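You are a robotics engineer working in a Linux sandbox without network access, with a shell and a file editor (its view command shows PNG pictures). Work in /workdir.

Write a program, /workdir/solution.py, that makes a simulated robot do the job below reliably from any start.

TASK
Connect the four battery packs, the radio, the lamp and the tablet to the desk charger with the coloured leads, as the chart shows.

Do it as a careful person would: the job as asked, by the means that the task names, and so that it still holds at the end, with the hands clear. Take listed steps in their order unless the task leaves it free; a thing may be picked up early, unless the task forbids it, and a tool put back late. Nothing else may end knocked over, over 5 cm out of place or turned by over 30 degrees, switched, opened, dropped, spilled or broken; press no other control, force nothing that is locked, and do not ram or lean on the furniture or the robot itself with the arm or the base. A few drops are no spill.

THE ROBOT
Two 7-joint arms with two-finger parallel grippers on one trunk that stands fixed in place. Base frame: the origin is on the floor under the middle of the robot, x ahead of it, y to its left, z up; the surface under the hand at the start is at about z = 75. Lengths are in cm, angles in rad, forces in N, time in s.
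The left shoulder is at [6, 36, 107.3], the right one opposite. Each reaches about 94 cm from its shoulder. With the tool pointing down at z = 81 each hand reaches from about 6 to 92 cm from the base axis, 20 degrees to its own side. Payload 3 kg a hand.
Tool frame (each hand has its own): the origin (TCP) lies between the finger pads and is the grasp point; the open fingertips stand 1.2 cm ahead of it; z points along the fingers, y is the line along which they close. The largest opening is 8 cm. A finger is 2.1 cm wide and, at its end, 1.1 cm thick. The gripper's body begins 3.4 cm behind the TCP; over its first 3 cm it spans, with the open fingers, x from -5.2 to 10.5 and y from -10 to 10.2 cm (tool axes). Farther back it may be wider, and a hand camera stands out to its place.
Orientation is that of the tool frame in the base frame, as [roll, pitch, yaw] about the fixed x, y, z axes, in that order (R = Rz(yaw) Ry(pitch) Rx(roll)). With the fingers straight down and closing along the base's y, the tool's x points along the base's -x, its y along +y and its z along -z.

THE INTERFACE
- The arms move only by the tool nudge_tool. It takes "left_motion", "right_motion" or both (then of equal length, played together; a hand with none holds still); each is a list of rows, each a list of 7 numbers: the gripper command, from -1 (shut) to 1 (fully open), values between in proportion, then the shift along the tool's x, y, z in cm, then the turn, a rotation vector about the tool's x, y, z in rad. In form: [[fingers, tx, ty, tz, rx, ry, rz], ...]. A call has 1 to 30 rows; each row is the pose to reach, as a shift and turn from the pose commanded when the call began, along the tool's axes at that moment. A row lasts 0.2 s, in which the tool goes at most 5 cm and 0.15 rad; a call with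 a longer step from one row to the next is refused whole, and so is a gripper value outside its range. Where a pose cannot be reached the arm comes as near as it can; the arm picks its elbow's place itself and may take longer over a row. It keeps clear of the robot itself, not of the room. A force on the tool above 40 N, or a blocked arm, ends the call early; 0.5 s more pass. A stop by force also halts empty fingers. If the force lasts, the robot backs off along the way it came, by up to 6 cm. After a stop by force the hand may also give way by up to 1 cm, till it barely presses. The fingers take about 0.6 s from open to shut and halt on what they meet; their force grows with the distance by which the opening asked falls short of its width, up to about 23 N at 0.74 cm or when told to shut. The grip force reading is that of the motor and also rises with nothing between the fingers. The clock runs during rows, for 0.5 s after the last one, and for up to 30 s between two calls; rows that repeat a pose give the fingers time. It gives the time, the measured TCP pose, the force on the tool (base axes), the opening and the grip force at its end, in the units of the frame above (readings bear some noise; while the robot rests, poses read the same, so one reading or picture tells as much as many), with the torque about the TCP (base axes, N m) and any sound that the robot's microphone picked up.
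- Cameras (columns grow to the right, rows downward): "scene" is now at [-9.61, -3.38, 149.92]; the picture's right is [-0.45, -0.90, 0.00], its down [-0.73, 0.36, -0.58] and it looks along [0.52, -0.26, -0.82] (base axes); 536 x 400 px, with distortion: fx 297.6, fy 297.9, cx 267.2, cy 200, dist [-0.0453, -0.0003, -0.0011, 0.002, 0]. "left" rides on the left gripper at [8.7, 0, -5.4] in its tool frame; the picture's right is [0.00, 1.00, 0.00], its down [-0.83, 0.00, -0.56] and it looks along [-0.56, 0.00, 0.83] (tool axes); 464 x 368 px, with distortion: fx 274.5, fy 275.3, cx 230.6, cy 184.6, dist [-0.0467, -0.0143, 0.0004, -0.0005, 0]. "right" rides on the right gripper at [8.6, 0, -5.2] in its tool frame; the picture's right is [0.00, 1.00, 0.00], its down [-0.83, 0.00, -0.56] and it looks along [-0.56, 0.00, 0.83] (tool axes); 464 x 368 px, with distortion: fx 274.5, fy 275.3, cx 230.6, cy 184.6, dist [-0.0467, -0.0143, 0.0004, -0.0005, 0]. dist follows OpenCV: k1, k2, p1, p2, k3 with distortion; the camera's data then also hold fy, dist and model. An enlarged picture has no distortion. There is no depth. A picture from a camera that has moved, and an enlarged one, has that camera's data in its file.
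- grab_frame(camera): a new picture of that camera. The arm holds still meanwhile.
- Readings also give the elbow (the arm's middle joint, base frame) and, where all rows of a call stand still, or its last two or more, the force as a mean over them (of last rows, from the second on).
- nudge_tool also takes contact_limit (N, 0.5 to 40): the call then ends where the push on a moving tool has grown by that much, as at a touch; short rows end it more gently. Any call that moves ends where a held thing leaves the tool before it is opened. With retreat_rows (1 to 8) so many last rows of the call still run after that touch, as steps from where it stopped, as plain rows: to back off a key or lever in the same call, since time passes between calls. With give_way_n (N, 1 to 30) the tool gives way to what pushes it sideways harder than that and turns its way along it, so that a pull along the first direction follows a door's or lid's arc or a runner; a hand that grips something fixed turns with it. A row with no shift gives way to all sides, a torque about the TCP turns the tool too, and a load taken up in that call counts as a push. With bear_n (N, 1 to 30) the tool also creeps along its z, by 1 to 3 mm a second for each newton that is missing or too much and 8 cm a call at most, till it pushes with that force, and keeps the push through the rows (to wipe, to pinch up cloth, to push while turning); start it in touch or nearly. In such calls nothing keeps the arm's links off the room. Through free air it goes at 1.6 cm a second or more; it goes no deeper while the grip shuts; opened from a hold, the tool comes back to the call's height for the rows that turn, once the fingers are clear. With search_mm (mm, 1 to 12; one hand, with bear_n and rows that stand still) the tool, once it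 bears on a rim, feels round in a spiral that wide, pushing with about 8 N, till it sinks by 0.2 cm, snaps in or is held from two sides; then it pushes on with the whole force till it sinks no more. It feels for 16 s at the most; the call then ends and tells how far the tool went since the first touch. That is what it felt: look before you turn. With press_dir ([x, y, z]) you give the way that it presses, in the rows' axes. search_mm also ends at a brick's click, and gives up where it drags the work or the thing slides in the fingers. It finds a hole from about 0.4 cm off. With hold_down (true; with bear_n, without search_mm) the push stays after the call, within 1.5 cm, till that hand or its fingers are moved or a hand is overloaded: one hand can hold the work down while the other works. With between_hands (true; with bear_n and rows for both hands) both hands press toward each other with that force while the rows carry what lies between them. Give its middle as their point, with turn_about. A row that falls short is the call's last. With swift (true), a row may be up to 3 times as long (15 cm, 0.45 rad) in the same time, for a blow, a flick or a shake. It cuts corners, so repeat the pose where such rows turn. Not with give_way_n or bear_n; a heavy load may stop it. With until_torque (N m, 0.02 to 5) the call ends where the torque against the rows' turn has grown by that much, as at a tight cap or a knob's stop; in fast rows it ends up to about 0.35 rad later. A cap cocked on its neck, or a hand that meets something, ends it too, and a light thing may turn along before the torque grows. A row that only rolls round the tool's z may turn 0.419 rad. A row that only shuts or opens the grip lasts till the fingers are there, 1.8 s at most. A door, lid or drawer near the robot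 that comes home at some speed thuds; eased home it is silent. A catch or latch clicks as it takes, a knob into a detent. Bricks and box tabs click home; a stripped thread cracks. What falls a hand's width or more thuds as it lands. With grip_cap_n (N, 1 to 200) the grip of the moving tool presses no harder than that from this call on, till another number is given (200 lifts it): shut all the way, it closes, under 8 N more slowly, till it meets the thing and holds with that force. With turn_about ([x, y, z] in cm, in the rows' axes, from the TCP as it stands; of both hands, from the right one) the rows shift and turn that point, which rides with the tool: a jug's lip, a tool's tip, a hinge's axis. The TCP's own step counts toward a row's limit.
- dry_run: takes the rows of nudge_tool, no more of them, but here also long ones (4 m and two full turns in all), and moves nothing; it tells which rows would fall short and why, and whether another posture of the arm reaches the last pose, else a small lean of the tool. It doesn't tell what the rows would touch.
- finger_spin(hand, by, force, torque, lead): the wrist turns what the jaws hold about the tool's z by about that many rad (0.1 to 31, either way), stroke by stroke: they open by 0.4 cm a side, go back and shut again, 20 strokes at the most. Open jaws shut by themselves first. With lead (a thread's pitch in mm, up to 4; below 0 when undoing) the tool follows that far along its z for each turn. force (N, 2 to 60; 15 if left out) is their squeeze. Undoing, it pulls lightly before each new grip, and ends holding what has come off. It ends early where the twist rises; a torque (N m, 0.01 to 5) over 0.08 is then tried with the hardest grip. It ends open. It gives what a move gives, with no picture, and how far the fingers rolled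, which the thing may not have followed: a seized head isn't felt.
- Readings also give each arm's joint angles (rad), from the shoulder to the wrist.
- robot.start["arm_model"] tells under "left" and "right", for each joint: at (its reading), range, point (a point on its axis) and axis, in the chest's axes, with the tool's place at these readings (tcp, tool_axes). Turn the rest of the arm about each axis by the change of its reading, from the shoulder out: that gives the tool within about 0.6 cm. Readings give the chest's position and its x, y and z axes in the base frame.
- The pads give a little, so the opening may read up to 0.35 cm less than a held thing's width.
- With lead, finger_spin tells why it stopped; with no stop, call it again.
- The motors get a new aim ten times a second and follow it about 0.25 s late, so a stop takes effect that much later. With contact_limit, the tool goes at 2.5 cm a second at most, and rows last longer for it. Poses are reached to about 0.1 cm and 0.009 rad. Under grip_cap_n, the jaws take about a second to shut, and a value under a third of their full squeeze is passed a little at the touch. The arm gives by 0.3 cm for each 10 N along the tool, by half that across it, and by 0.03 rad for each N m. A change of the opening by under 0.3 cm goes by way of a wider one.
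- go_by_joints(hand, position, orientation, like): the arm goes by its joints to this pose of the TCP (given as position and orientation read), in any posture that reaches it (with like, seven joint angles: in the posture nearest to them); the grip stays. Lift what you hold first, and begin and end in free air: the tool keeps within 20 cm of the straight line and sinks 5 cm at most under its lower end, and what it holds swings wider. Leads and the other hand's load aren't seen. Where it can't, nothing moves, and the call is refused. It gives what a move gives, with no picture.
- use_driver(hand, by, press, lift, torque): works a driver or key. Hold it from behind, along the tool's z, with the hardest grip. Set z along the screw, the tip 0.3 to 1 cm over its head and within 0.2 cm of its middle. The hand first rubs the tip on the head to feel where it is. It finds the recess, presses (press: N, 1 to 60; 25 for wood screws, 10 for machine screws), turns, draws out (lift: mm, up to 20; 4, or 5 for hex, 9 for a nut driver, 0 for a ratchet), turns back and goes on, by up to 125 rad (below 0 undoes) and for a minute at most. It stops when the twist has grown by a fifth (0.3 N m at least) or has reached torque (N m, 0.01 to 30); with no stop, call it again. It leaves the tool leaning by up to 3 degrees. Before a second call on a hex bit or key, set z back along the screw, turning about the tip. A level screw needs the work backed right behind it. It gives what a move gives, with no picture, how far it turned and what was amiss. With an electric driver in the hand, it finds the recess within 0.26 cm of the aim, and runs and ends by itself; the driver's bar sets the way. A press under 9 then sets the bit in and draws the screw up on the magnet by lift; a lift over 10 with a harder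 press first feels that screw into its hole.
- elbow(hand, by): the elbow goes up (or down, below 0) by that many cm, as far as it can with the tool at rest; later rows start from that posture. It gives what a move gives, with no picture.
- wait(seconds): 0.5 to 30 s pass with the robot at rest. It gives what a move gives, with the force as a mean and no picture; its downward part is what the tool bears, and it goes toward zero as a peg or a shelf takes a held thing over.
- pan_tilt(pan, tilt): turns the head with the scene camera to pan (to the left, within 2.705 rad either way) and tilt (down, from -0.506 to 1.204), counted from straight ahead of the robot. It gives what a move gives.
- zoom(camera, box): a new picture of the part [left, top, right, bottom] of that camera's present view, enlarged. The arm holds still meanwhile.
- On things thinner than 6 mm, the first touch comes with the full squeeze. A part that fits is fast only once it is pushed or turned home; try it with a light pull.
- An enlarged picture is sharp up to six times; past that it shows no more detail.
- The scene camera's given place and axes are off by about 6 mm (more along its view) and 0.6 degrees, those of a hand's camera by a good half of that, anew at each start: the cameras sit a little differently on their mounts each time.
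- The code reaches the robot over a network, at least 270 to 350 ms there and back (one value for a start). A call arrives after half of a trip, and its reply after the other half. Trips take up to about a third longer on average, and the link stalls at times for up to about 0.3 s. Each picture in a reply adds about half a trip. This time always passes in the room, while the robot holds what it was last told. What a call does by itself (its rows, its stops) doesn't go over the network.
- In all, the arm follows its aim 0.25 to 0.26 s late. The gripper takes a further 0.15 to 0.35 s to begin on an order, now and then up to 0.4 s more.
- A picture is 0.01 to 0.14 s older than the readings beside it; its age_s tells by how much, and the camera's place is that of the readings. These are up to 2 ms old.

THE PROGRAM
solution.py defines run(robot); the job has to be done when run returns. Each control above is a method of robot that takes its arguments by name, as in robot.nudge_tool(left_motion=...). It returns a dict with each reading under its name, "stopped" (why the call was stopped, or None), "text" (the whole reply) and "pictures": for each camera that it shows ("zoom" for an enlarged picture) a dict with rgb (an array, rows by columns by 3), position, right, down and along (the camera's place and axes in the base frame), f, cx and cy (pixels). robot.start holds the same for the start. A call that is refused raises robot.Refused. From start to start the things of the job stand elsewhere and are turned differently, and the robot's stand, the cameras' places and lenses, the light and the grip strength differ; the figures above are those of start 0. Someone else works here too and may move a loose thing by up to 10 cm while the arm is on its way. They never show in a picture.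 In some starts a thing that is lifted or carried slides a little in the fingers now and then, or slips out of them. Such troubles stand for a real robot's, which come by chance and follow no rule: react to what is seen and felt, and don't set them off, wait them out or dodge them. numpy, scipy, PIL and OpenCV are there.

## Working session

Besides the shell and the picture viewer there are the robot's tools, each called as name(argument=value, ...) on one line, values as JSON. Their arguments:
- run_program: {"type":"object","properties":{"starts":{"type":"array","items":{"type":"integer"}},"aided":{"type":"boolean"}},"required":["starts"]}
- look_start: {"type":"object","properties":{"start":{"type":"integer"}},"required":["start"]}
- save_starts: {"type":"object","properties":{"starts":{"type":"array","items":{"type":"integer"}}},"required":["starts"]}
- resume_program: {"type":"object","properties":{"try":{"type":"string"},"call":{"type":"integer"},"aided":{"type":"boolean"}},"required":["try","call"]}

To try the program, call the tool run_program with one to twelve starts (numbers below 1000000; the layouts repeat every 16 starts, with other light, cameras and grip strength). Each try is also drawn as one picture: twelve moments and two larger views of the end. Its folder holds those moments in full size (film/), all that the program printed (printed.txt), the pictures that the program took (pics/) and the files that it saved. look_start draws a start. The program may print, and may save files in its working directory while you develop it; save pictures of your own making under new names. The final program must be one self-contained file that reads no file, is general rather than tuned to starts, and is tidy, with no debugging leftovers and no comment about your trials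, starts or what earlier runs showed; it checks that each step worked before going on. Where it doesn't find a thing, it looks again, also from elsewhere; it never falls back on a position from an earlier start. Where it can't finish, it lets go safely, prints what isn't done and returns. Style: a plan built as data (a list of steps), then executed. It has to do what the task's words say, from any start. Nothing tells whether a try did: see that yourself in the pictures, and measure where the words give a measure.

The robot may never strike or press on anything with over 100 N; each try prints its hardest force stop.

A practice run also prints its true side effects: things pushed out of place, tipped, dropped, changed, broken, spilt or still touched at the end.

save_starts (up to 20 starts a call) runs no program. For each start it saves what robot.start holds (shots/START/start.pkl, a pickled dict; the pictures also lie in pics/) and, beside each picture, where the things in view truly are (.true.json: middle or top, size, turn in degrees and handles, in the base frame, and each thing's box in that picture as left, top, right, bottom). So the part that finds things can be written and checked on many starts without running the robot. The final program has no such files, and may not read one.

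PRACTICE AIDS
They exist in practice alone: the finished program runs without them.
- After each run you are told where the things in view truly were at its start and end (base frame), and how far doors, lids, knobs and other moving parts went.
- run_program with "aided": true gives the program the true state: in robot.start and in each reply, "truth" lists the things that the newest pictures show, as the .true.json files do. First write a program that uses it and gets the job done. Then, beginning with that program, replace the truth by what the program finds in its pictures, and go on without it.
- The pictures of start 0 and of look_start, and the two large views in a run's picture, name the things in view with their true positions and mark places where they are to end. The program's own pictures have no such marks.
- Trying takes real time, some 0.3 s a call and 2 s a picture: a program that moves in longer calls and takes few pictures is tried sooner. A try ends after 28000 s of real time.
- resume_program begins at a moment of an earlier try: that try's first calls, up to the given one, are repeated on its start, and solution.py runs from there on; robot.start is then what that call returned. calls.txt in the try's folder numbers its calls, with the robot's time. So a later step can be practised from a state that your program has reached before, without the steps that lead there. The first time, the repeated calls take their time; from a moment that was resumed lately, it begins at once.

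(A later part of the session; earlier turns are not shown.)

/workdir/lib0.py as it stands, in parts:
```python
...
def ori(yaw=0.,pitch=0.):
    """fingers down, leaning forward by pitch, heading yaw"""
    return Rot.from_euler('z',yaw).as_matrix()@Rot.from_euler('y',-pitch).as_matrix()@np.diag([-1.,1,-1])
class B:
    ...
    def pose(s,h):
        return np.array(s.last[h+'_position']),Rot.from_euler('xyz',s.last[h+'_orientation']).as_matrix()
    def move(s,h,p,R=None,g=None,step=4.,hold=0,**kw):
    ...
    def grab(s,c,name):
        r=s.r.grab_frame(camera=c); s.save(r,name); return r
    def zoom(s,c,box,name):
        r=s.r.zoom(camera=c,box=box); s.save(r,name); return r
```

```bash
cd /workdir; ls -R runs/002_start0; cat runs/002_start0/calls.txt | cut -c1-200; grep -E "right_pos|right_joint|reach" runs/002_start0/printed.txt; cat > mont.py <<'EOF'
import sys,cv2,numpy as np
out,cols,sc=sys.argv[1],int(sys.argv[2]),float(sys.argv[3])
ims=[]
for f in sys.argv[4:]:
    im=cv2.imread(f); im=cv2.resize(im,None,fx=sc,fy=sc,interpolation=cv2.INTER_CUBIC if sc>1 else cv2.INTER_AREA)
    cv2.putText(im,f.split('/')[-1][:-4],(3,14),0,0.5,(0,255,255),1); ims.append(im)
H=max(i.shape[0] for i in ims);W=max(i.shape[1] for i in ims)
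ims=[np.pad(i,((0,H-i.shape[0]),(0,W-i.shape[1]),(0,0))) for i in ims]
while len(ims)%cols: ims.append(np.zeros((H,W,3),np.uint8))
cv2.imwrite(out,np.vstack([np.hstack(ims[i:i+cols]) for i in range(0,len(ims),cols)]))
EOF
python3 mont.py view/a.png 3 1.1 runs/002_start0/pics/*zoom*.png
```

```text
runs/002_start0:
calls.txt
film
film.png
g0.pkl
g1.pkl
g2.pkl
g3.pkl
g4.pkl
pics
printed.txt
solution.py
z0.pkl
z1.pkl
z2.pkl
z3.pkl
z4.pkl
z_chart.pkl
z_scene.pkl

runs/002_start0/film:
00_0s.png
01_0s.png
02_8s.png
03_8s.png
04_8s.png
05_8s.png
06_13s.png
07_13s.png
08_13s.png
09_13s.png
10_18s.png
11_18s.png

runs/002_start0/pics:
000_left.json
000_left.png
000_right.json
000_right.png
000_scene.json
000_scene.png
003_zoom.json
003_zoom.png
004_zoom.json
004_zoom.png
007_right.json
007_right.png
008_zoom.json
008_zoom.png
010_right.json
010_right.png
011_zoom.json
011_zoom.png
013_right.json
013_right.png
015_zoom.json
015_zoom.png
017_right.json
017_right.png
018_zoom.json
018_zoom.png
020_right.json
020_right.png
021_zoom.json
021_zoom.png
1 2.5 s nudge_tool
2 3.8 s nudge_tool
3 4.2 s zoom
4 4.7 s zoom
5 7.6 s nudge_tool
6 8.0 s grab_frame
7 8.4 s zoom
8 10.0 s nudge_tool
9 10.3 s grab_frame
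10 10.8 s zoom
11 12.6 s nudge_tool
12 12.9 s grab_frame
13 13.5 s zoom
14 14.9 s nudge_tool
15 15.2 s grab_frame
16 15.8 s zoom
17 16.9 s nudge_tool
18 17.3 s grab_frame
19 17.8 s zoom
right_position: [42.3, -45.68, 106.05]
right_joint angles: [-0.278, -0.524, 0.017, 2.616, 0.01, 1.049, -0.271]
right_position: [47.93, -53.69, 87.79]
right_joint angles: [1.389, -0.536, -1.763, 2.775, 0.651, -0.375, -1.234]
right_position: [48.02, -42.12, 88.12]
right_joint angles: [1.726, -0.449, -1.778, 2.889, 0.616, -0.576, -0.846]
right_position: [47.99, -28.04, 87.92]
right_joint angles: [2.683, -0.241, -2.267, 2.857, 0.724, -0.593, -0.405]
right_position: [47.99, -23.69, 88.24]
right_joint angles: [2.878, -0.25, -2.3, 2.772, 0.965, -0.565, -0.506]
right hand out of reach, approached as far as the arm can: row 2 (row 2: joint 1, 6 at its end (1 is at the shoulder); short by 2.3 cm and 0.0 rad)
right_position: [47.96, -22.75, 88.35]
right_joint angles: [2.869, -0.26, -2.269, 2.756, 0.998, -0.567, -0.531]
right hand out of reach, approached as far as the arm can: row 1 (row 1: joint 1, 6 at its end (1 is at the shoulder); short by 3.2 cm and 0.017 rad)
```

View /workdir/view/a.png

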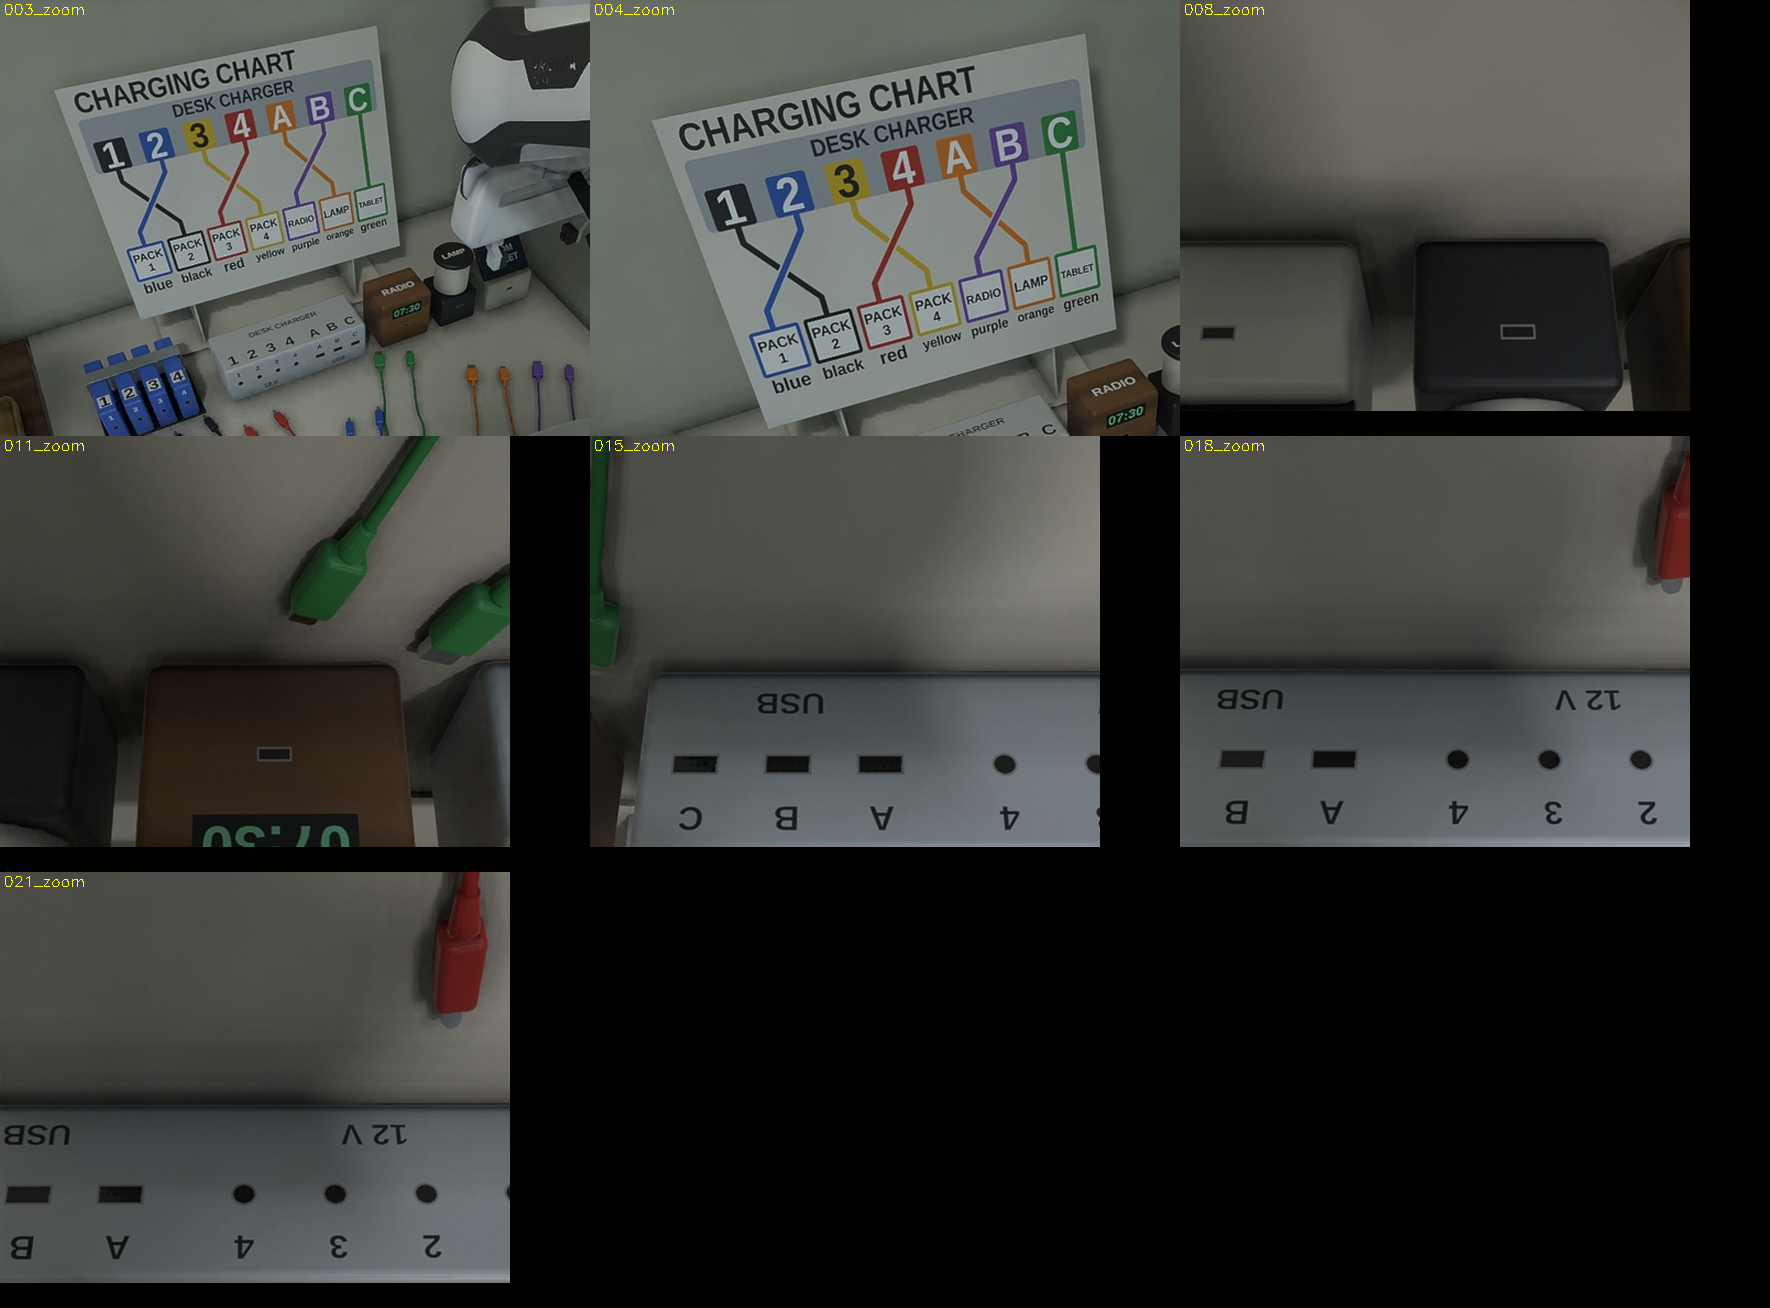

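```bash
cd /workdir; (cat lib0.py; cat <<'EOF'
import time
def proj(b,h,P):
    p,R=b.pose(h)
    c=p+R@np.array([8.65,0,-5.3]); A=R@np.array([[0,1,0],[-.8268,0,-.5625],[-.5625,0,.8268]]).T
    q=A.T@(np.array(P)-c); return 230.6+274.5*q[0]/q[2],184.6+274.5*q[1]/q[2]
def zat(b,h,P,k,name):
    u,v=proj(b,h,P); w,hh=232/k,184/k
    u=np.clip(u,w,464-w); v=np.clip(v,hh,368-hh)
    return b.zoom(h,[int(u-w),int(v-hh),int(u+w),int(v+hh)],name)
def run(robot):
    b=B(robot)
    t=time.time()
    b.move('left',[40,30,110],ori())
    for i,y in enumerate([-54,-42,-24,-4]):
        for j,(x,z,yaw) in enumerate([(48,92,0),(52,84,0)]):
            r=b.move('right',[x,y,z],ori(yaw,0),hold=2); print(r['right_position'],r['right_joint angles'],r['stopped'])
            zat(b,'right',[59,y,80],2 if j==0 else 1.5,f'd{i}{j}')
    r=b.move('right',[48,-12,92],ori(0.7,0),hold=2)
    zat(b,'right',[59,-4,80],2,f'side')
    r=b.move('right',[45,-17.8,84],ori(0,0),hold=2)
    zat(b,'right',[50.1,-17.8,75.5],4,f'p0')
    r=b.move('right',[53.5,-35.8,82],ori(-0.36,0),hold=2)
    zat(b,'right',[54.1,-35.8,75.5],4,f'p1')
    zat(b,'right',[52.2,-40.2,75.5],4,f'p2')
    r=b.move('right',[45,-20,95],ori(0,0),g=-0.7,hold=4)
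    r=b.move('left',[45,3,108],ori(-1.57,0.5),hold=2);print(r['text'])
    b.grab('left','hand0')
    zat(b,'left',[43,-20,99],2.5,f'hand1')
    r=b.move('right',[45,-20,95],ori(1.57,0),g=-0.7,hold=4)
    zat(b,'left',[45,-20,99],2.5,f'hand2')
    b.grab('right','hand3')
    print(time.time()-t)
EOF
) > solution.py; python3 -c "
import pickle
for s in range(5):
    d=pickle.load(open(f'shots/{s}/start.pkl','rb'))
    for c,p in d['pictures'].items(): print(c,p['f'],p['fy'],p['cx'],p['cy'],p['dist'])
"
```

```text
scene 297.6 297.9 267.2 200.0 [-0.0453 -0.0003 -0.0011  0.002   0.    ]
right 274.5 275.3 230.6 184.6 [-0.0467 -0.0143  0.0004 -0.0005  0.    ]
left 274.5 275.3 230.6 184.6 [-0.0467 -0.0143  0.0004 -0.0005  0.    ]
scene 272.3 272.6 267.2 200.0 [-0.0453 -0.0003 -0.0011  0.002   0.    ]
right 274.5 275.3 230.6 184.6 [-0.0467 -0.0143  0.0004 -0.0005  0.    ]
left 274.5 275.3 230.6 184.6 [-0.0467 -0.0143  0.0004 -0.0005  0.    ]
scene 246.7 247.0 267.2 200.0 [-0.0453 -0.0003 -0.0011  0.002   0.    ]
right 274.5 275.3 230.6 184.6 [-0.0467 -0.0143  0.0004 -0.0005  0.    ]
left 274.5 275.3 230.6 184.6 [-0.0467 -0.0143  0.0004 -0.0005  0.    ]
scene 238.2 238.5 267.2 200.0 [-0.0453 -0.0003 -0.0011  0.002   0.    ]
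right 274.5 275.3 230.6 184.6 [-0.0467 -0.0143  0.0004 -0.0005  0.    ]
left 274.5 275.3 230.6 184.6 [-0.0467 -0.0143  0.0004 -0.0005  0.    ]
scene 252.0 252.3 267.2 200.0 [-0.0453 -0.0003 -0.0011  0.002   0.    ]
right 274.5 275.3 230.6 184.6 [-0.0467 -0.0143  0.0004 -0.0005  0.    ]
left 274.5 275.3 230.6 184.6 [-0.0467 -0.0143  0.0004 -0.0005  0.    ]
```

run_program(starts=[0], aided=true)

```text
start 0: the program ran to its end; ended at 45 s after 31 calls; force stops 0; side effects: none; picture: runs/003_start0/film.png
truly, at the start (base frame, cm): yellow charging lead middle [34.5, 1.0, 75.2]; yellow barrel plug middle [46.7, 2.2, 75.5], turned -95.0 degrees; yellow barrel plug middle [46.3, -2.6, 75.5], turned -95.0 degrees; black charging lead middle [41.4, -8.7, 75.2]; black barrel plug middle [52.7, -3.7, 75.5], turned -77.0 degrees; black barrel plug middle [53.8, -8.4, 75.5], turned -77.0 degrees; red charging lead middle [37.9, -17.7, 75.2]; red barrel plug middle [49.4, -13.0, 75.5], turned -79.0 degrees; red barrel plug middle [50.1, -17.8, 75.5], turned -80.0 degrees; blue charging lead middle [32.5, -24.7, 75.3]; blue barrel plug middle [44.0, -26.0, 75.5], turned -111.0 degrees; blue barrel plug middle [44.0, -30.7, 75.5], turned -111.0 degrees; green charging lead middle [41.9, -33.6, 75.2]; green flat plug middle [54.1, -35.8, 75.4], turned -111.0 degrees; green small plug middle [52.2, -40.2, 75.4], turned -112.0 degrees; orange charging lead middle [33.3, -44.0, 75.2]
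truly, at the end (base frame, cm): yellow charging lead middle [34.5, 1.0, 75.2]; yellow barrel plug middle [46.7, 2.2, 75.5], turned -95.0 degrees; yellow barrel plug middle [46.3, -2.6, 75.5], turned -95.0 degrees; black charging lead middle [41.4, -8.7, 75.2]; black barrel plug middle [52.7, -3.7, 75.5], turned -77.0 degrees; black barrel plug middle [53.8, -8.4, 75.5], turned -77.0 degrees; red charging lead middle [37.9, -17.7, 75.2]; red barrel plug middle [49.4, -13.0, 75.5], turned -79.0 degrees; red barrel plug middle [50.1, -17.8, 75.5], turned -80.0 degrees; blue charging lead middle [32.5, -24.7, 75.3]; blue barrel plug middle [44.0, -26.0, 75.5], turned -111.0 degrees; blue barrel plug middle [44.0, -30.7, 75.5], turned -111.0 degrees; green charging lead middle [41.9, -33.6, 75.2]; green flat plug middle [54.1, -35.8, 75.4], turned -111.0 degrees; green small plug middle [52.2, -40.2, 75.4], turned -112.0 degrees; orange charging lead middle [33.3, -44.0, 75.2]
[48.01, -54.16, 91.82] [-0.328, -0.01, -0.08, 2.531, -0.002, 0.62, -0.408] None
[51.81, -54.06, 84.12] [-0.312, 0.262, -0.059, 2.424, 0.035, 0.456, -0.401] None
[47.95, -41.89, 92.05] [-0.166, -0.105, 0.026, 2.639, 0.005, 0.606, -0.145] None
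[52.19, -42.12, 84.02] [-0.159, 0.211, 0.026, 2.513, -0.014, 0.417, -0.122] None
[48.11, -23.85, 92.05] [0.073, -0.066, 0.211, 2.594, 0.024, 0.614, 0.262] None
[52.32, -23.89, 83.56] [0.07, 0.253, 0.171, 2.468, -0.103, 0.426, 0.328] None
[47.36, -4.26, 92.4] [0.325, 0.147, 0.33, 2.313, -0.079, 0.691, 0.714] None
[52.31, -3.76, 83.84] [0.346, 0.433, 0.255, 2.166, -0.204, 0.564, 0.752] None
time_s: 38.8
left_position: [45.11, 2.87, 108.28]
left_orientation: [-3.142, 0.499, 1.576]
left_contact_force: [0.6, 0.3, -0.5]
left_mean force: [-0.16, -0.43, -0.15]
left_ft_torque: [-0.02, 0.02, 0.0]
left_grip_width: 8.01
left_grasp_force: 0.1
left_joint angles: [1.159, -0.274, -0.522, 2.407, 0.407, 0.707, -1.21]
left_elbow: [9.34, 39.32, 139.66]
right_position: [45.29, -19.73, 95.31]
right_orientation: [3.142, -0.002, -3.139]
right_contact_force: [0.4, 0.2, -0.3]
right_mean force: [-0.16, 0.36, -0.03]
right_ft_torque: [0.0, 0.02, 0.03]
right_grip_width: 1.22
right_grasp_force: 0.0
right_joint angles: [0.049, -0.188, 0.351, 2.611, 0.099, 0.712, 0.318]
right_elbow: [7.52, -32.93, 139.85]
left joints allow a turn about the tool's z of: [3.491, -3.316]
chest position: [-0.0, 0.0, 107.28]
chest axes: [[1.0, 0.0, 0.0], [0.0, 1.0, 0.0], [0.0, 0.0, 1.0]]
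head pan, tilt: [-0.461, 0.955]
52.32907700538635
```

```bash
cd /workdir; ls runs/003_start0/pics/*.png | wc -l; F=(runs/003_start0/pics/*zoom*.png); python3 mont.py view/a.png 3 1.2 ${F[@]:0:9}; python3 mont.py view/b.png 3 1.2 ${F[@]:9:9} runs/003_start0/pics/0[1-9]*_{left,right}.png
```

```text
19
```

View /workdir/view/a.png

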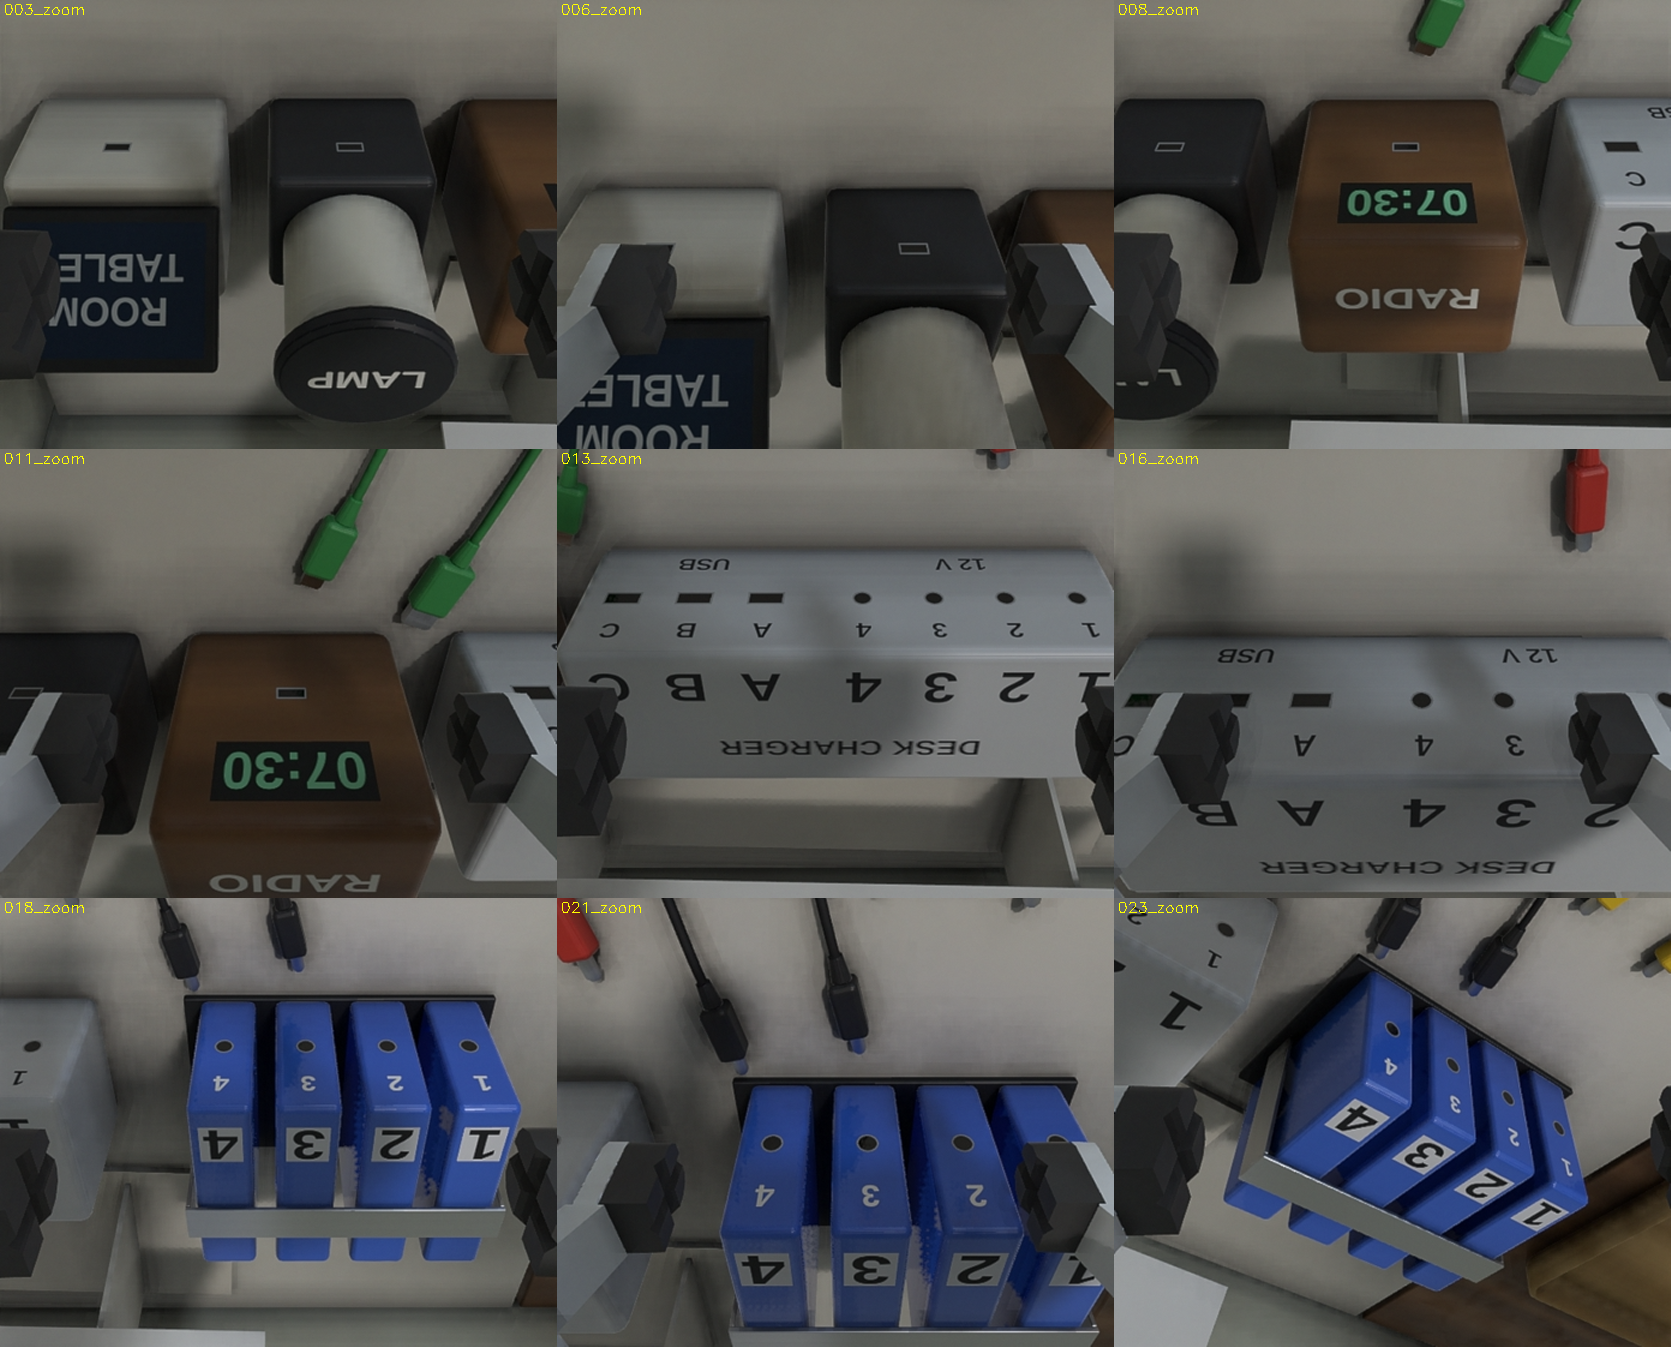

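View /workdir/view/b.png

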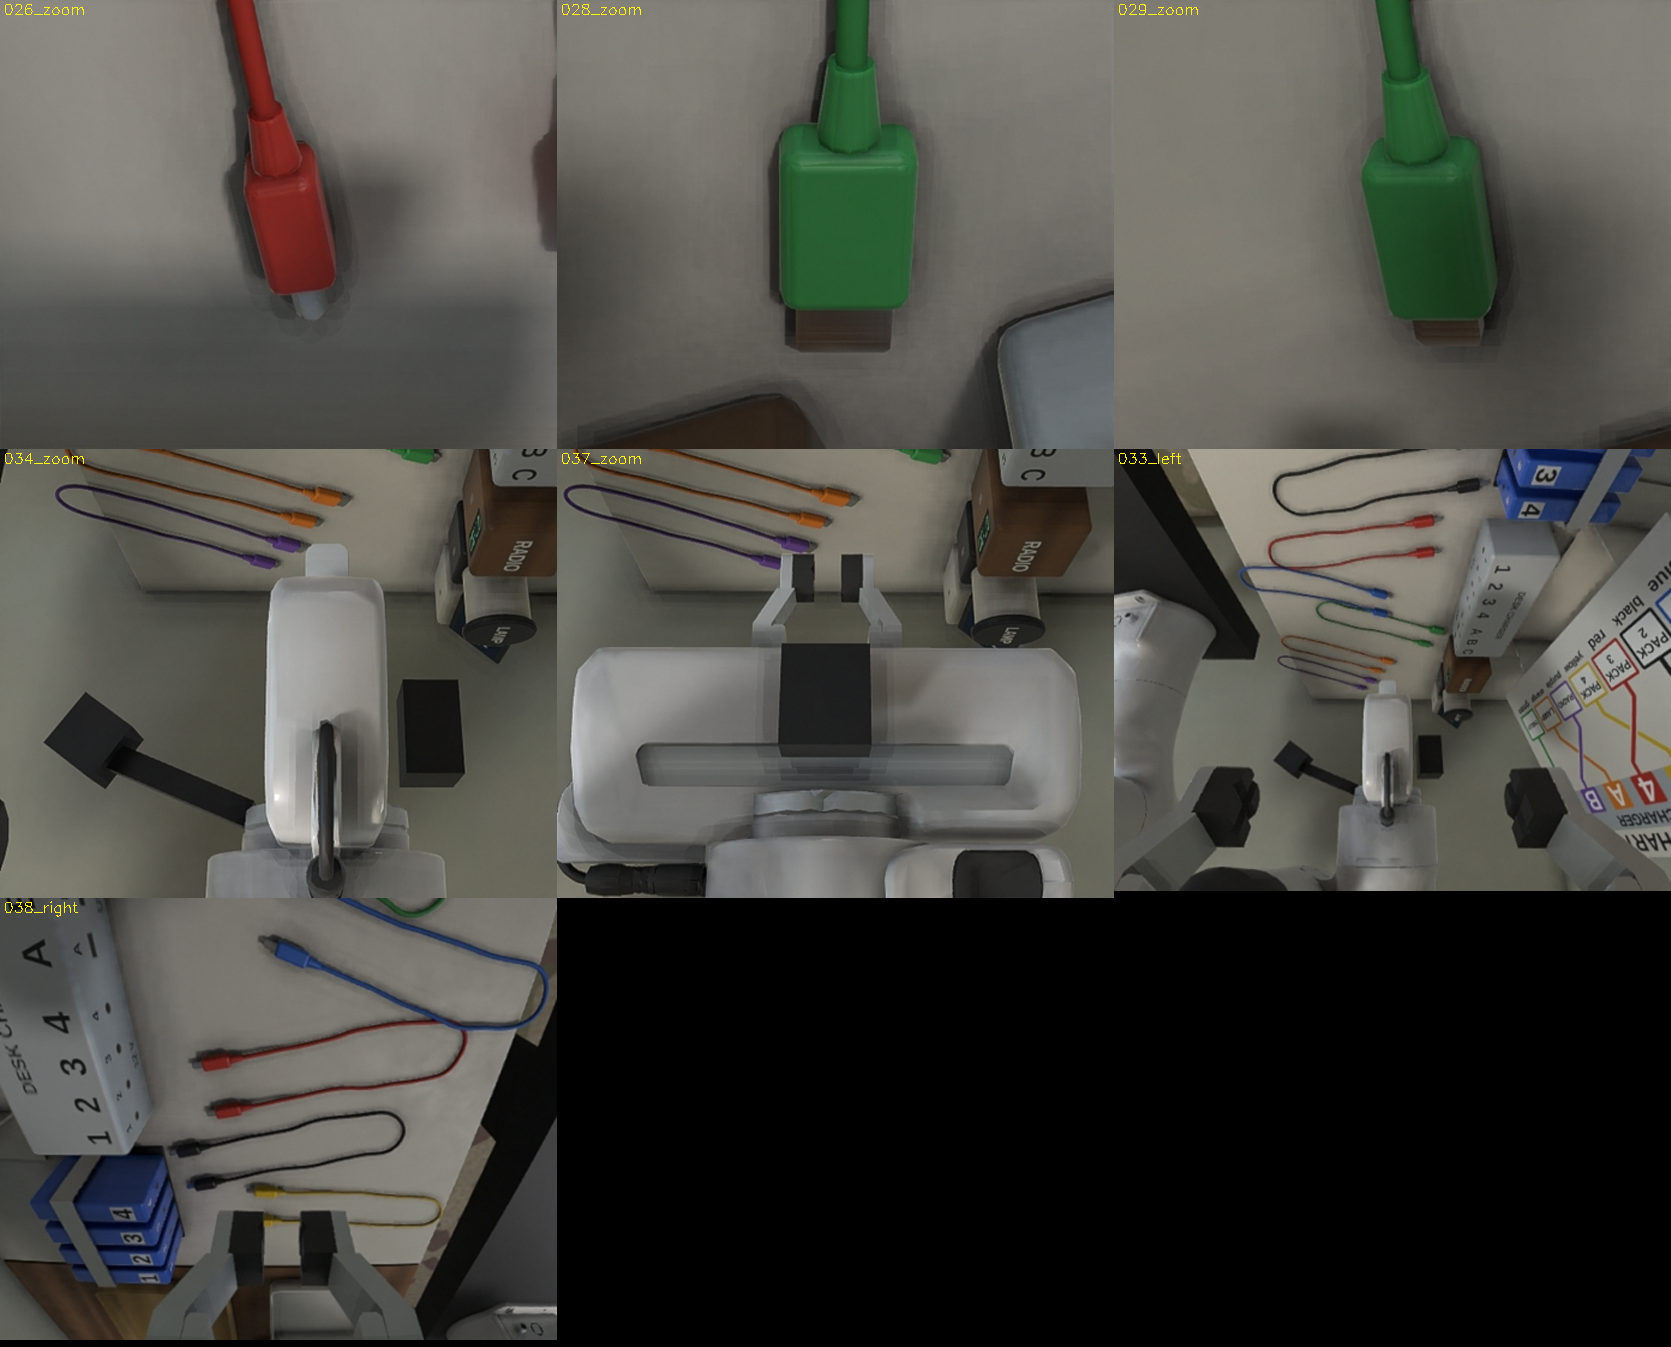

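```bash
cd /workdir; cat > tri.py <<'EOF'
import pickle,numpy as np
np.set_printoptions(precision=2,suppress=True)
def L(f):
    r=pickle.load(open(f,'rb')); return list(r['pictures'].values())[0]
def ray(p,u,v):
    d=p['along']+p['right']*(u-p['cx'])/p['f']+p['down']*(v-p['cy'])/p['f']; return np.array(p['position']),d/np.linalg.norm(d)
def tri(rs):
    A=sum(np.eye(3)-np.outer(d,d) for c,d in rs); b=sum((np.eye(3)-np.outer(d,d))@c for c,d in rs)
    P=np.linalg.solve(A,b); return P,[round(float(np.linalg.norm(np.cross(P-c,d))),3) for c,d in rs]
def hit(r,ax,val):
    c,d=r; return c+d*(val-c[ax])/d[ax]
EOF
python3 -c "
from tri import *
D='runs/003_start0/'
names=['d00','d01','d10','d11','d20','d21','d30','d31','side']
def R(x,y,names=names):
    i=int(x//557)+3*int(y//449); return ray(L(D+names[i]+'.pkl'),(x%557)/1.2,(y%449)/1.2)
print('lamp',tri([R(350,147),R(914,249),R(1169,147),R(26,693)]))
print('radio',tri([R(1406,146),R(291,693)]))
print('4',tri([R(862,598),R(1421,700)]))
for n,x in zip('CBA4321',[622,694,766,862,934,1005,1076]): print(n,hit(R(x,598),0,58.1))
for n,a in zip('4321',[[(223,1046),(772,1143),(1393,1029)],[(305,1046),(867,1143),(1453,1065)],[(387,1046),(962,1143),(1508,1098)],[(469,1046),(1560,1128)]]): print('pack',n,tri([R(*q) for q in a]))
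print('tablet',hit(R(117,147),0,58.1))
print('lamp base top',hit(R(350,180),0,58.1),'bottom',hit(R(350,100),0,58.1),'lamp top front',hit(R(365,333),0,58.3))
print('radio top',hit(R(1406,243),0,58.1),hit(R(1406,100),0,58.1))
print('charger top',hit(R(862,655),0,58.1),hit(R(862,548),0,58.1))
print('tablet top',hit(R(117,205),0,58.1))
print('pack top',hit(R(305,1108),0,56.5))
N=['p0','p1','p2','hand1','hand2']
print(pickle.load(open(D+'hand1.pkl','rb'))['right_position'],pickle.load(open(D+'hand2.pkl','rb'))['right_position'])
for q in [(402,680),(458,680),(465,773),(400,786),(85,693),(44,742),(142,740),(105,787),(306,545),(347,545)]: print(q,hit(R(*q,N),1,-19.73+(1.6 if q[1]>600 else 1.6))-[45.29,-19.73,95.31])
for q in [(275,580),(383,580),(266,720),(386,720)]: print(q,hit(R(*q,N),1,-19.73+9.5)-[45.29,-19.73,95.31])
p=np.array(pickle.load(open(D+'hand2.pkl','rb'))['right_position'])
for q in [(780,555),(793,555),(814,555),(842,555),(874,555),(781,590),(753,630),(902,630),(757,645)]: print(q,hit(R(*q,N),1,p[1]+1.0)-p)
for q in [(781,644),(870,644),(779,743)]: print(q,hit(R(*q,N),1,p[1]+5.2)-p)
for q in [(245,180),(320,175),(272,293),(335,287),(312,320),(265,108),(275,165)]: print(q,hit(R(*q,N),2,76.1),hit(R(*q,N),2,75.55))
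for q in [(780,165),(917,165),(783,308),(908,308),(797,351),(890,351),(850,60)]: print(q,hit(R(*q,N),2,75.9),hit(R(*q,N),2,75.67))
for q in [(1363,175),(1465,172),(1392,318),(1490,315),(1418,344),(1480,344)]: print(q,hit(R(*q,N),2,75.9),hit(R(*q,N),2,75.6))
"

```

```text
lamp (array([ 57.12, -51.17,  77.88]), [0.025, 0.006, 0.02, 0.048])
radio (array([ 57.25, -41.55,  77.71]), [0.01, 0.01])
4 (array([ 57.56, -23.04,  77.43]), [0.006, 0.006])
C [ 58.1  -33.27  76.83]
B [ 58.1  -30.19  76.83]
A [ 58.1  -27.12  76.83]
4 [ 58.1  -23.02  76.83]
3 [ 58.1  -19.95  76.83]
2 [ 58.1  -16.92  76.84]
1 [ 58.1  -13.89  76.84]
pack 4 (array([56.51, -6.31, 78.39]), [0.108, 0.068, 0.044])
pack 3 (array([56.48, -3.04, 78.43]), [0.091, 0.063, 0.03])
pack 2 (array([56.47,  0.23, 78.46]), [0.088, 0.083, 0.027])
pack 1 (array([56.38,  3.49, 78.59]), [0.062, 0.062])
tablet [ 58.1  -60.91  76.85]
lamp base top [ 58.1  -51.18  78.78] bottom [ 58.1  -50.68  73.65] lamp top front [ 58.3  -51.32  85.28]
radio top [ 58.1  -41.6   81.94] [ 58.1  -41.48  73.6 ]
charger top [ 58.1  -23.11  80.07] [ 58.1  -22.93  73.35]
tablet top [ 58.1  -60.25  80.1 ]
pack top [56.5  -3.19 81.79]Traceback (most recent call last):
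  File "<string>", line 19, in <module>
    print(pickle.load(open(D+'hand1.pkl','rb'))['right_position'],pickle.load(open(D+'hand2.pkl','rb'))['right_position'])
          ~~~~~~~~~~~~~~~~~~~~~~~~~~~~~~~~~~~~~^^^^^^^^^^^^^^^^^^
KeyError: 'right_position'
```

```bash
cd /workdir; python3 -c "
from tri import *
D='runs/003_start0/'
names=['d00','d01','d10','d11','d20','d21','d30','d31','side']
def R(x,y,names=names):
    i=int(x//557)+3*int(y//449); return ray(L(D+names[i]+'.pkl'),(x%557)/1.2,(y%449)/1.2)
X=57.25
for n,x in zip('CBA4321',[622,694,766,862,934,1005,1076]): print(n,hit(R(x,598),0,X))
print('tablet',hit(R(117,147),0,X))
print('lamp base top',hit(R(350,180),0,X),'bottom',hit(R(350,100),0,X),'lamp top front',hit(R(365,333),0,X+.2))
print('radio top',hit(R(1406,243),0,X),hit(R(1406,100),0,X))
print('charger top',hit(R(862,655),0,X),hit(R(862,548),0,X))
print('tablet top',hit(R(117,205),0,X))
print('pack top',hit(R(305,1108),0,56.5))
N=['p0','p1','p2','hand1','hand2']
print(pickle.load(open(D+'hand1.pkl','rb')).keys(),pickle.load(open(D+'hand0.pkl','rb')).keys())
p=np.array([45.2,-19.8,95.2])
for q in [(402,680),(458,680),(465,773),(400,786),(85,693),(44,742),(142,740),(105,787),(306,545),(347,545)]: print(q,hit(R(*q,N),1,-19.73+(1.6 if q[1]>600 else 1.6))-p)
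for q in [(275,580),(383,580),(266,720),(386,720)]: print(q,hit(R(*q,N),1,-19.73+9.5)-p)
p=np.array([45,-20,95])
for q in [(780,555),(793,555),(814,555),(842,555),(874,555),(781,590),(753,630),(902,630),(757,645)]: print(q,hit(R(*q,N),1,p[1]+1.0)-p)
for q in [(781,644),(870,644),(779,743)]: print(q,hit(R(*q,N),1,p[1]+5.2)-p)
for q in [(245,180),(320,175),(272,293),(335,287),(312,320),(265,108),(275,165)]: print(q,hit(R(*q,N),2,76.1),hit(R(*q,N),2,75.55))
for q in [(780,165),(917,165),(783,308),(908,308),(797,351),(890,351),(850,60)]: print(q,hit(R(*q,N),2,75.9),hit(R(*q,N),2,75.67))
for q in [(1363,175),(1465,172),(1392,318),(1490,315),(1418,344),(1480,344)]: print(q,hit(R(*q,N),2,75.9),hit(R(*q,N),2,75.6))
"
python3 -c "
import json,glob
for s in range(16):
    T=json.load(open(f'/workdir/shots/{s}/pics/000_scene.true.json'))['things']
    print(s,' '.join(f\"{t['name'][:3]}{t['name'].split()[1][0]}({t['centre'][0]:.0f},{t['centre'][1]:.0f},{t['centre'][2]:.1f},{t['yaw']+90:.0f})\" for t in T if 'plug' in t['name']))
"

```

```text
C [ 57.25 -32.84  77.76]
B [ 57.25 -29.91  77.77]
A [ 57.25 -26.97  77.77]
4 [ 57.25 -23.06  77.77]
3 [ 57.25 -20.13  77.77]
2 [ 57.25 -17.24  77.78]
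1 [ 57.25 -14.35  77.78]
tablet [ 57.25 -60.6   77.77]
lamp base top [ 57.25 -51.32  79.62] bottom [ 57.25 -50.84  74.71] lamp top front [ 57.45 -51.45  85.81]
radio top [ 57.25 -41.61  82.64] [ 57.25 -41.5   74.68]
charger top [ 57.25 -23.15  80.86] [ 57.25 -22.97  74.45]
tablet top [ 57.25 -59.97  80.87]
pack top [56.5  -3.19 81.79]
dict_keys(['stopped', 'text', '2.45 times; it has an f, cx and cy of its own', 'truth', 'pictures']) dict_keys(['stopped', 'text', 'taken', 'truth', 'pictures'])
(402, 680) [2.75 1.67 4.7 ]
(458, 680) [4.96 1.67 4.7 ]
(465, 773) [4.97 1.67 8.26]
(400, 786) [2.52 1.67 8.73]
(85, 693) [-9.67  1.67  5.24]
(44, 742) [-10.96   1.67   7.13]
(142, 740) [-7.24  1.67  7.05]
(105, 787) [-8.43  1.67  8.77]
(306, 545) [-1.14  1.67 -1.18]
(347, 545) [ 0.62  1.67 -1.19]
(275, 580) [-1.81  9.57  3.79]
(383, 580) [1.56 9.57 3.78]
(266, 720) [-1.93  9.57  8.15]
(386, 720) [1.53 9.57 8.15]
(780, 555) [-2.46  1.   -0.91]
(793, 555) [-1.89  1.   -0.91]
(814, 555) [-0.98  1.   -0.92]
(842, 555) [ 0.24  1.   -0.92]
(874, 555) [ 1.64  1.   -0.92]
(781, 590) [-2.36  1.    0.73]
(753, 630) [-3.46  1.    2.53]
(902, 630) [2.75 1.   2.52]
(757, 645) [-3.26  1.    3.18]
(781, 644) [-1.96  5.2   4.54]
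(870, 644) [1.24 5.2  4.53]
(779, 743) [-1.9   5.2   8.04]
(245, 180) [ 48.69 -18.36  76.1 ] [ 49.19 -18.38  75.55]
(320, 175) [ 48.59 -17.33  76.1 ] [ 49.09 -17.3   75.55]
(272, 293) [ 50.92 -17.99  76.1 ] [ 51.52 -17.99  75.55]
(335, 287) [ 50.79 -17.06  76.1 ] [ 51.38 -17.03  75.55]
(312, 320) [ 51.5  -17.39  76.1 ] [ 52.12 -17.36  75.55]
(265, 108) [ 47.41 -18.08  76.1 ] [ 47.86 -18.09  75.55]
(275, 165) [ 48.41 -17.95  76.1 ] [ 48.91 -17.95  75.55]
(780, 165) [ 52.84 -36.01  75.9 ] [ 53.   -36.07  75.67]
(917, 165) [ 53.36 -34.67  75.9 ] [ 53.53 -34.7   75.67]
(783, 308) [ 54.72 -36.72  75.9 ] [ 54.91 -36.79  75.67]
(908, 308) [ 55.24 -35.39  75.9 ] [ 55.44 -35.44  75.67]
(797, 351) [ 55.4  -36.81  75.9 ] [ 55.61 -36.89  75.67]
(890, 351) [ 55.8 -35.8  75.9] [ 56.01 -35.85  75.67]
(850, 60) [ 51.9  -34.89  75.9 ] [ 52.03 -34.93  75.67]
(1363, 175) [ 51.26 -39.95  75.9 ] [ 51.42 -40.13  75.6 ]
(1465, 172) [ 51.62 -38.92  75.9 ] [ 51.78 -39.08  75.6 ]
(1392, 318) [ 53.13 -40.71  75.9 ] [ 53.34 -40.91  75.6 ]
(1490, 315) [ 53.5  -39.63  75.9 ] [ 53.72 -39.81  75.6 ]
(1418, 344) [ 53.59 -40.63  75.9 ] [ 53.82 -40.84  75.6 ]
(1480, 344) [ 53.86 -39.96  75.9 ] [ 54.08 -40.15  75.6 ]
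0 yelb(47,2,75.5,-5) yelb(46,-3,75.5,-5) blab(53,-4,75.5,13) blab(54,-8,75.5,13) redb(49,-13,75.5,11) redb(50,-18,75.5,10) blub(44,-26,75.5,-21) blub(44,-31,75.5,-21) gref(54,-36,75.4,-21) gres(52,-40,75.4,-22)
1 yelb(55,9,75.5,-13) yelb(54,5,75.5,-13) blab(54,-6,75.5,27) blab(57,-10,75.5,27) redb(45,-14,75.5,15) redb(44,-19,75.6,21) blub(52,-20,75.5,4) blub(54,-24,75.5,7) gref(52,-36,75.4,-3) gres(52,-40,75.4,-3)
2 yelb(61,9,75.5,5) yelb(61,5,75.5,5) blab(69,3,75.5,-16) blab(68,-2,75.5,-16) redb(67,-11,75.5,26) redb(69,-15,75.5,26) blub(67,-27,75.5,18) blub(68,-31,75.5,18) gref(62,-33,75.4,-28) gres(59,-37,75.4,-28)
3 yelb(57,20,75.5,-6) yelb(56,16,75.5,-15) blab(55,8,75.5,-32) blab(52,5,75.5,-36) redb(52,-0,75.5,-16) redb(51,-5,75.5,-16) blub(58,-10,75.5,-15) blub(56,-15,75.5,-15) gref(46,-19,75.4,22) gres(48,-23,75.4,18)
4 yelb(60,0,75.5,4) yelb(61,-4,75.5,4) blab(63,-10,75.5,-6) blab(62,-14,75.5,-6) redb(63,-22,75.5,-16) redb(61,-26,75.5,-16) blub(61,-30,75.5,-5) blub(59,-34,75.5,-12) gref(64,-41,75.4,-17) gres(62,-45,75.4,-23)
5 yelb(46,-8,75.6,-16) yelb(45,-13,75.6,-9) blab(58,-4,75.5,12) blab(59,-8,75.5,12) redb(58,-14,75.5,1) redb(58,-19,75.5,1) blub(52,-29,75.5,-30) blub(50,-33,75.5,-30) gref(52,-42,75.4,20) gres(54,-47,75.4,20)
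6 yelb(49,9,75.5,-18) yelb(47,4,75.5,-18) blab(59,-3,75.5,0) blab(59,-8,75.5,0) redb(55,-13,75.5,-8) redb(54,-18,75.5,-8) blub(56,-27,75.5,9) blub(56,-32,75.5,9) gref(47,-24,75.4,3) gres(47,-29,75.4,3)
7 yelb(58,23,75.5,21) yelb(58,19,75.5,15) blab(58,7,75.5,-14) blab(57,3,75.5,-16) redb(52,-2,75.5,6) redb(53,-5,75.5,10) blub(53,-10,75.5,-7) blub(52,-15,75.5,-11) gref(54,-20,75.4,-20) gres(52,-25,75.4,-20)
8 yelb(57,16,75.5,8) yelb(57,11,75.6,8) blab(54,-3,75.5,3) blab(52,-10,75.6,1) redb(66,4,75.5,-28) redb(64,-1,75.5,-28) blub(64,-8,75.5,-11) blub(64,-13,75.5,-6) gref(63,-20,75.4,-7) gres(65,-24,75.4,3)
9 yelb(49,0,75.5,1) yelb(49,-4,75.5,1) blab(58,-6,75.5,-1) blab(58,-11,75.5,-1) redb(58,-16,75.5,-13) redb(57,-21,75.5,-13) blub(56,-25,75.5,16) blub(58,-30,75.5,16) gref(56,-40,75.5,21) gres(58,-44,75.5,16)
10 yelb(60,22,75.5,-23) yelb(58,17,75.5,-23) blab(54,12,75.5,36) blab(56,7,75.5,33) redb(53,-2,75.6,-13) redb(53,4,75.6,23) blub(59,-19,75.5,-15) blub(58,-24,75.5,-15) gref(51,-19,75.4,-15) gres(50,-24,75.4,-15)
11 yelb(54,-0,75.5,18) yelb(56,-5,75.5,18) blab(56,-12,75.5,18) blab(58,-17,75.5,18) redb(52,-22,75.5,31) redb(55,-26,75.5,24) blub(57,-32,75.5,17) blub(58,-36,75.5,10) gref(57,-40,75.4,7) gres(57,-45,75.4,7)
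12 yelb(53,10,75.5,4) yelb(53,5,75.5,4) blab(48,-8,75.5,-9) blab(47,-13,75.5,-9) redb(48,-17,75.5,5) redb(48,-22,75.5,5) blub(54,-33,75.5,6) blub(55,-37,75.5,7) gref(48,-38,75.4,-9) gres(47,-42,75.4,-9)
13 yelb(67,12,75.5,-1) yelb(67,7,75.5,-1) blab(66,4,75.5,-9) blab(66,-1,75.5,-9) redb(67,-3,75.5,-13) redb(67,-8,75.5,44) blub(66,-14,75.5,-35) blub(63,-18,75.5,-33) gref(69,-28,75.4,-4) gres(69,-33,75.4,-4)
14 yelb(39,11,75.5,21) yelb(42,8,75.5,17) blab(44,3,75.7,17) blab(44,-2,75.5,-10) redb(53,4,75.5,10) redb(54,-1,75.5,10) blub(51,-15,75.5,3) blub(51,-20,75.5,3) gref(51,-25,75.4,4) gres(51,-29,75.4,4)
15 yelb(63,6,75.5,-2) yelb(63,2,75.5,-2) blab(58,-3,75.6,20) blab(59,-7,75.6,19) redb(64,-13,75.5,-35) redb(62,-17,75.5,-33) blub(60,-21,75.5,4) blub(60,-26,75.5,4) gref(57,-34,75.4,-6) gres(55,-38,75.5,-11)
```

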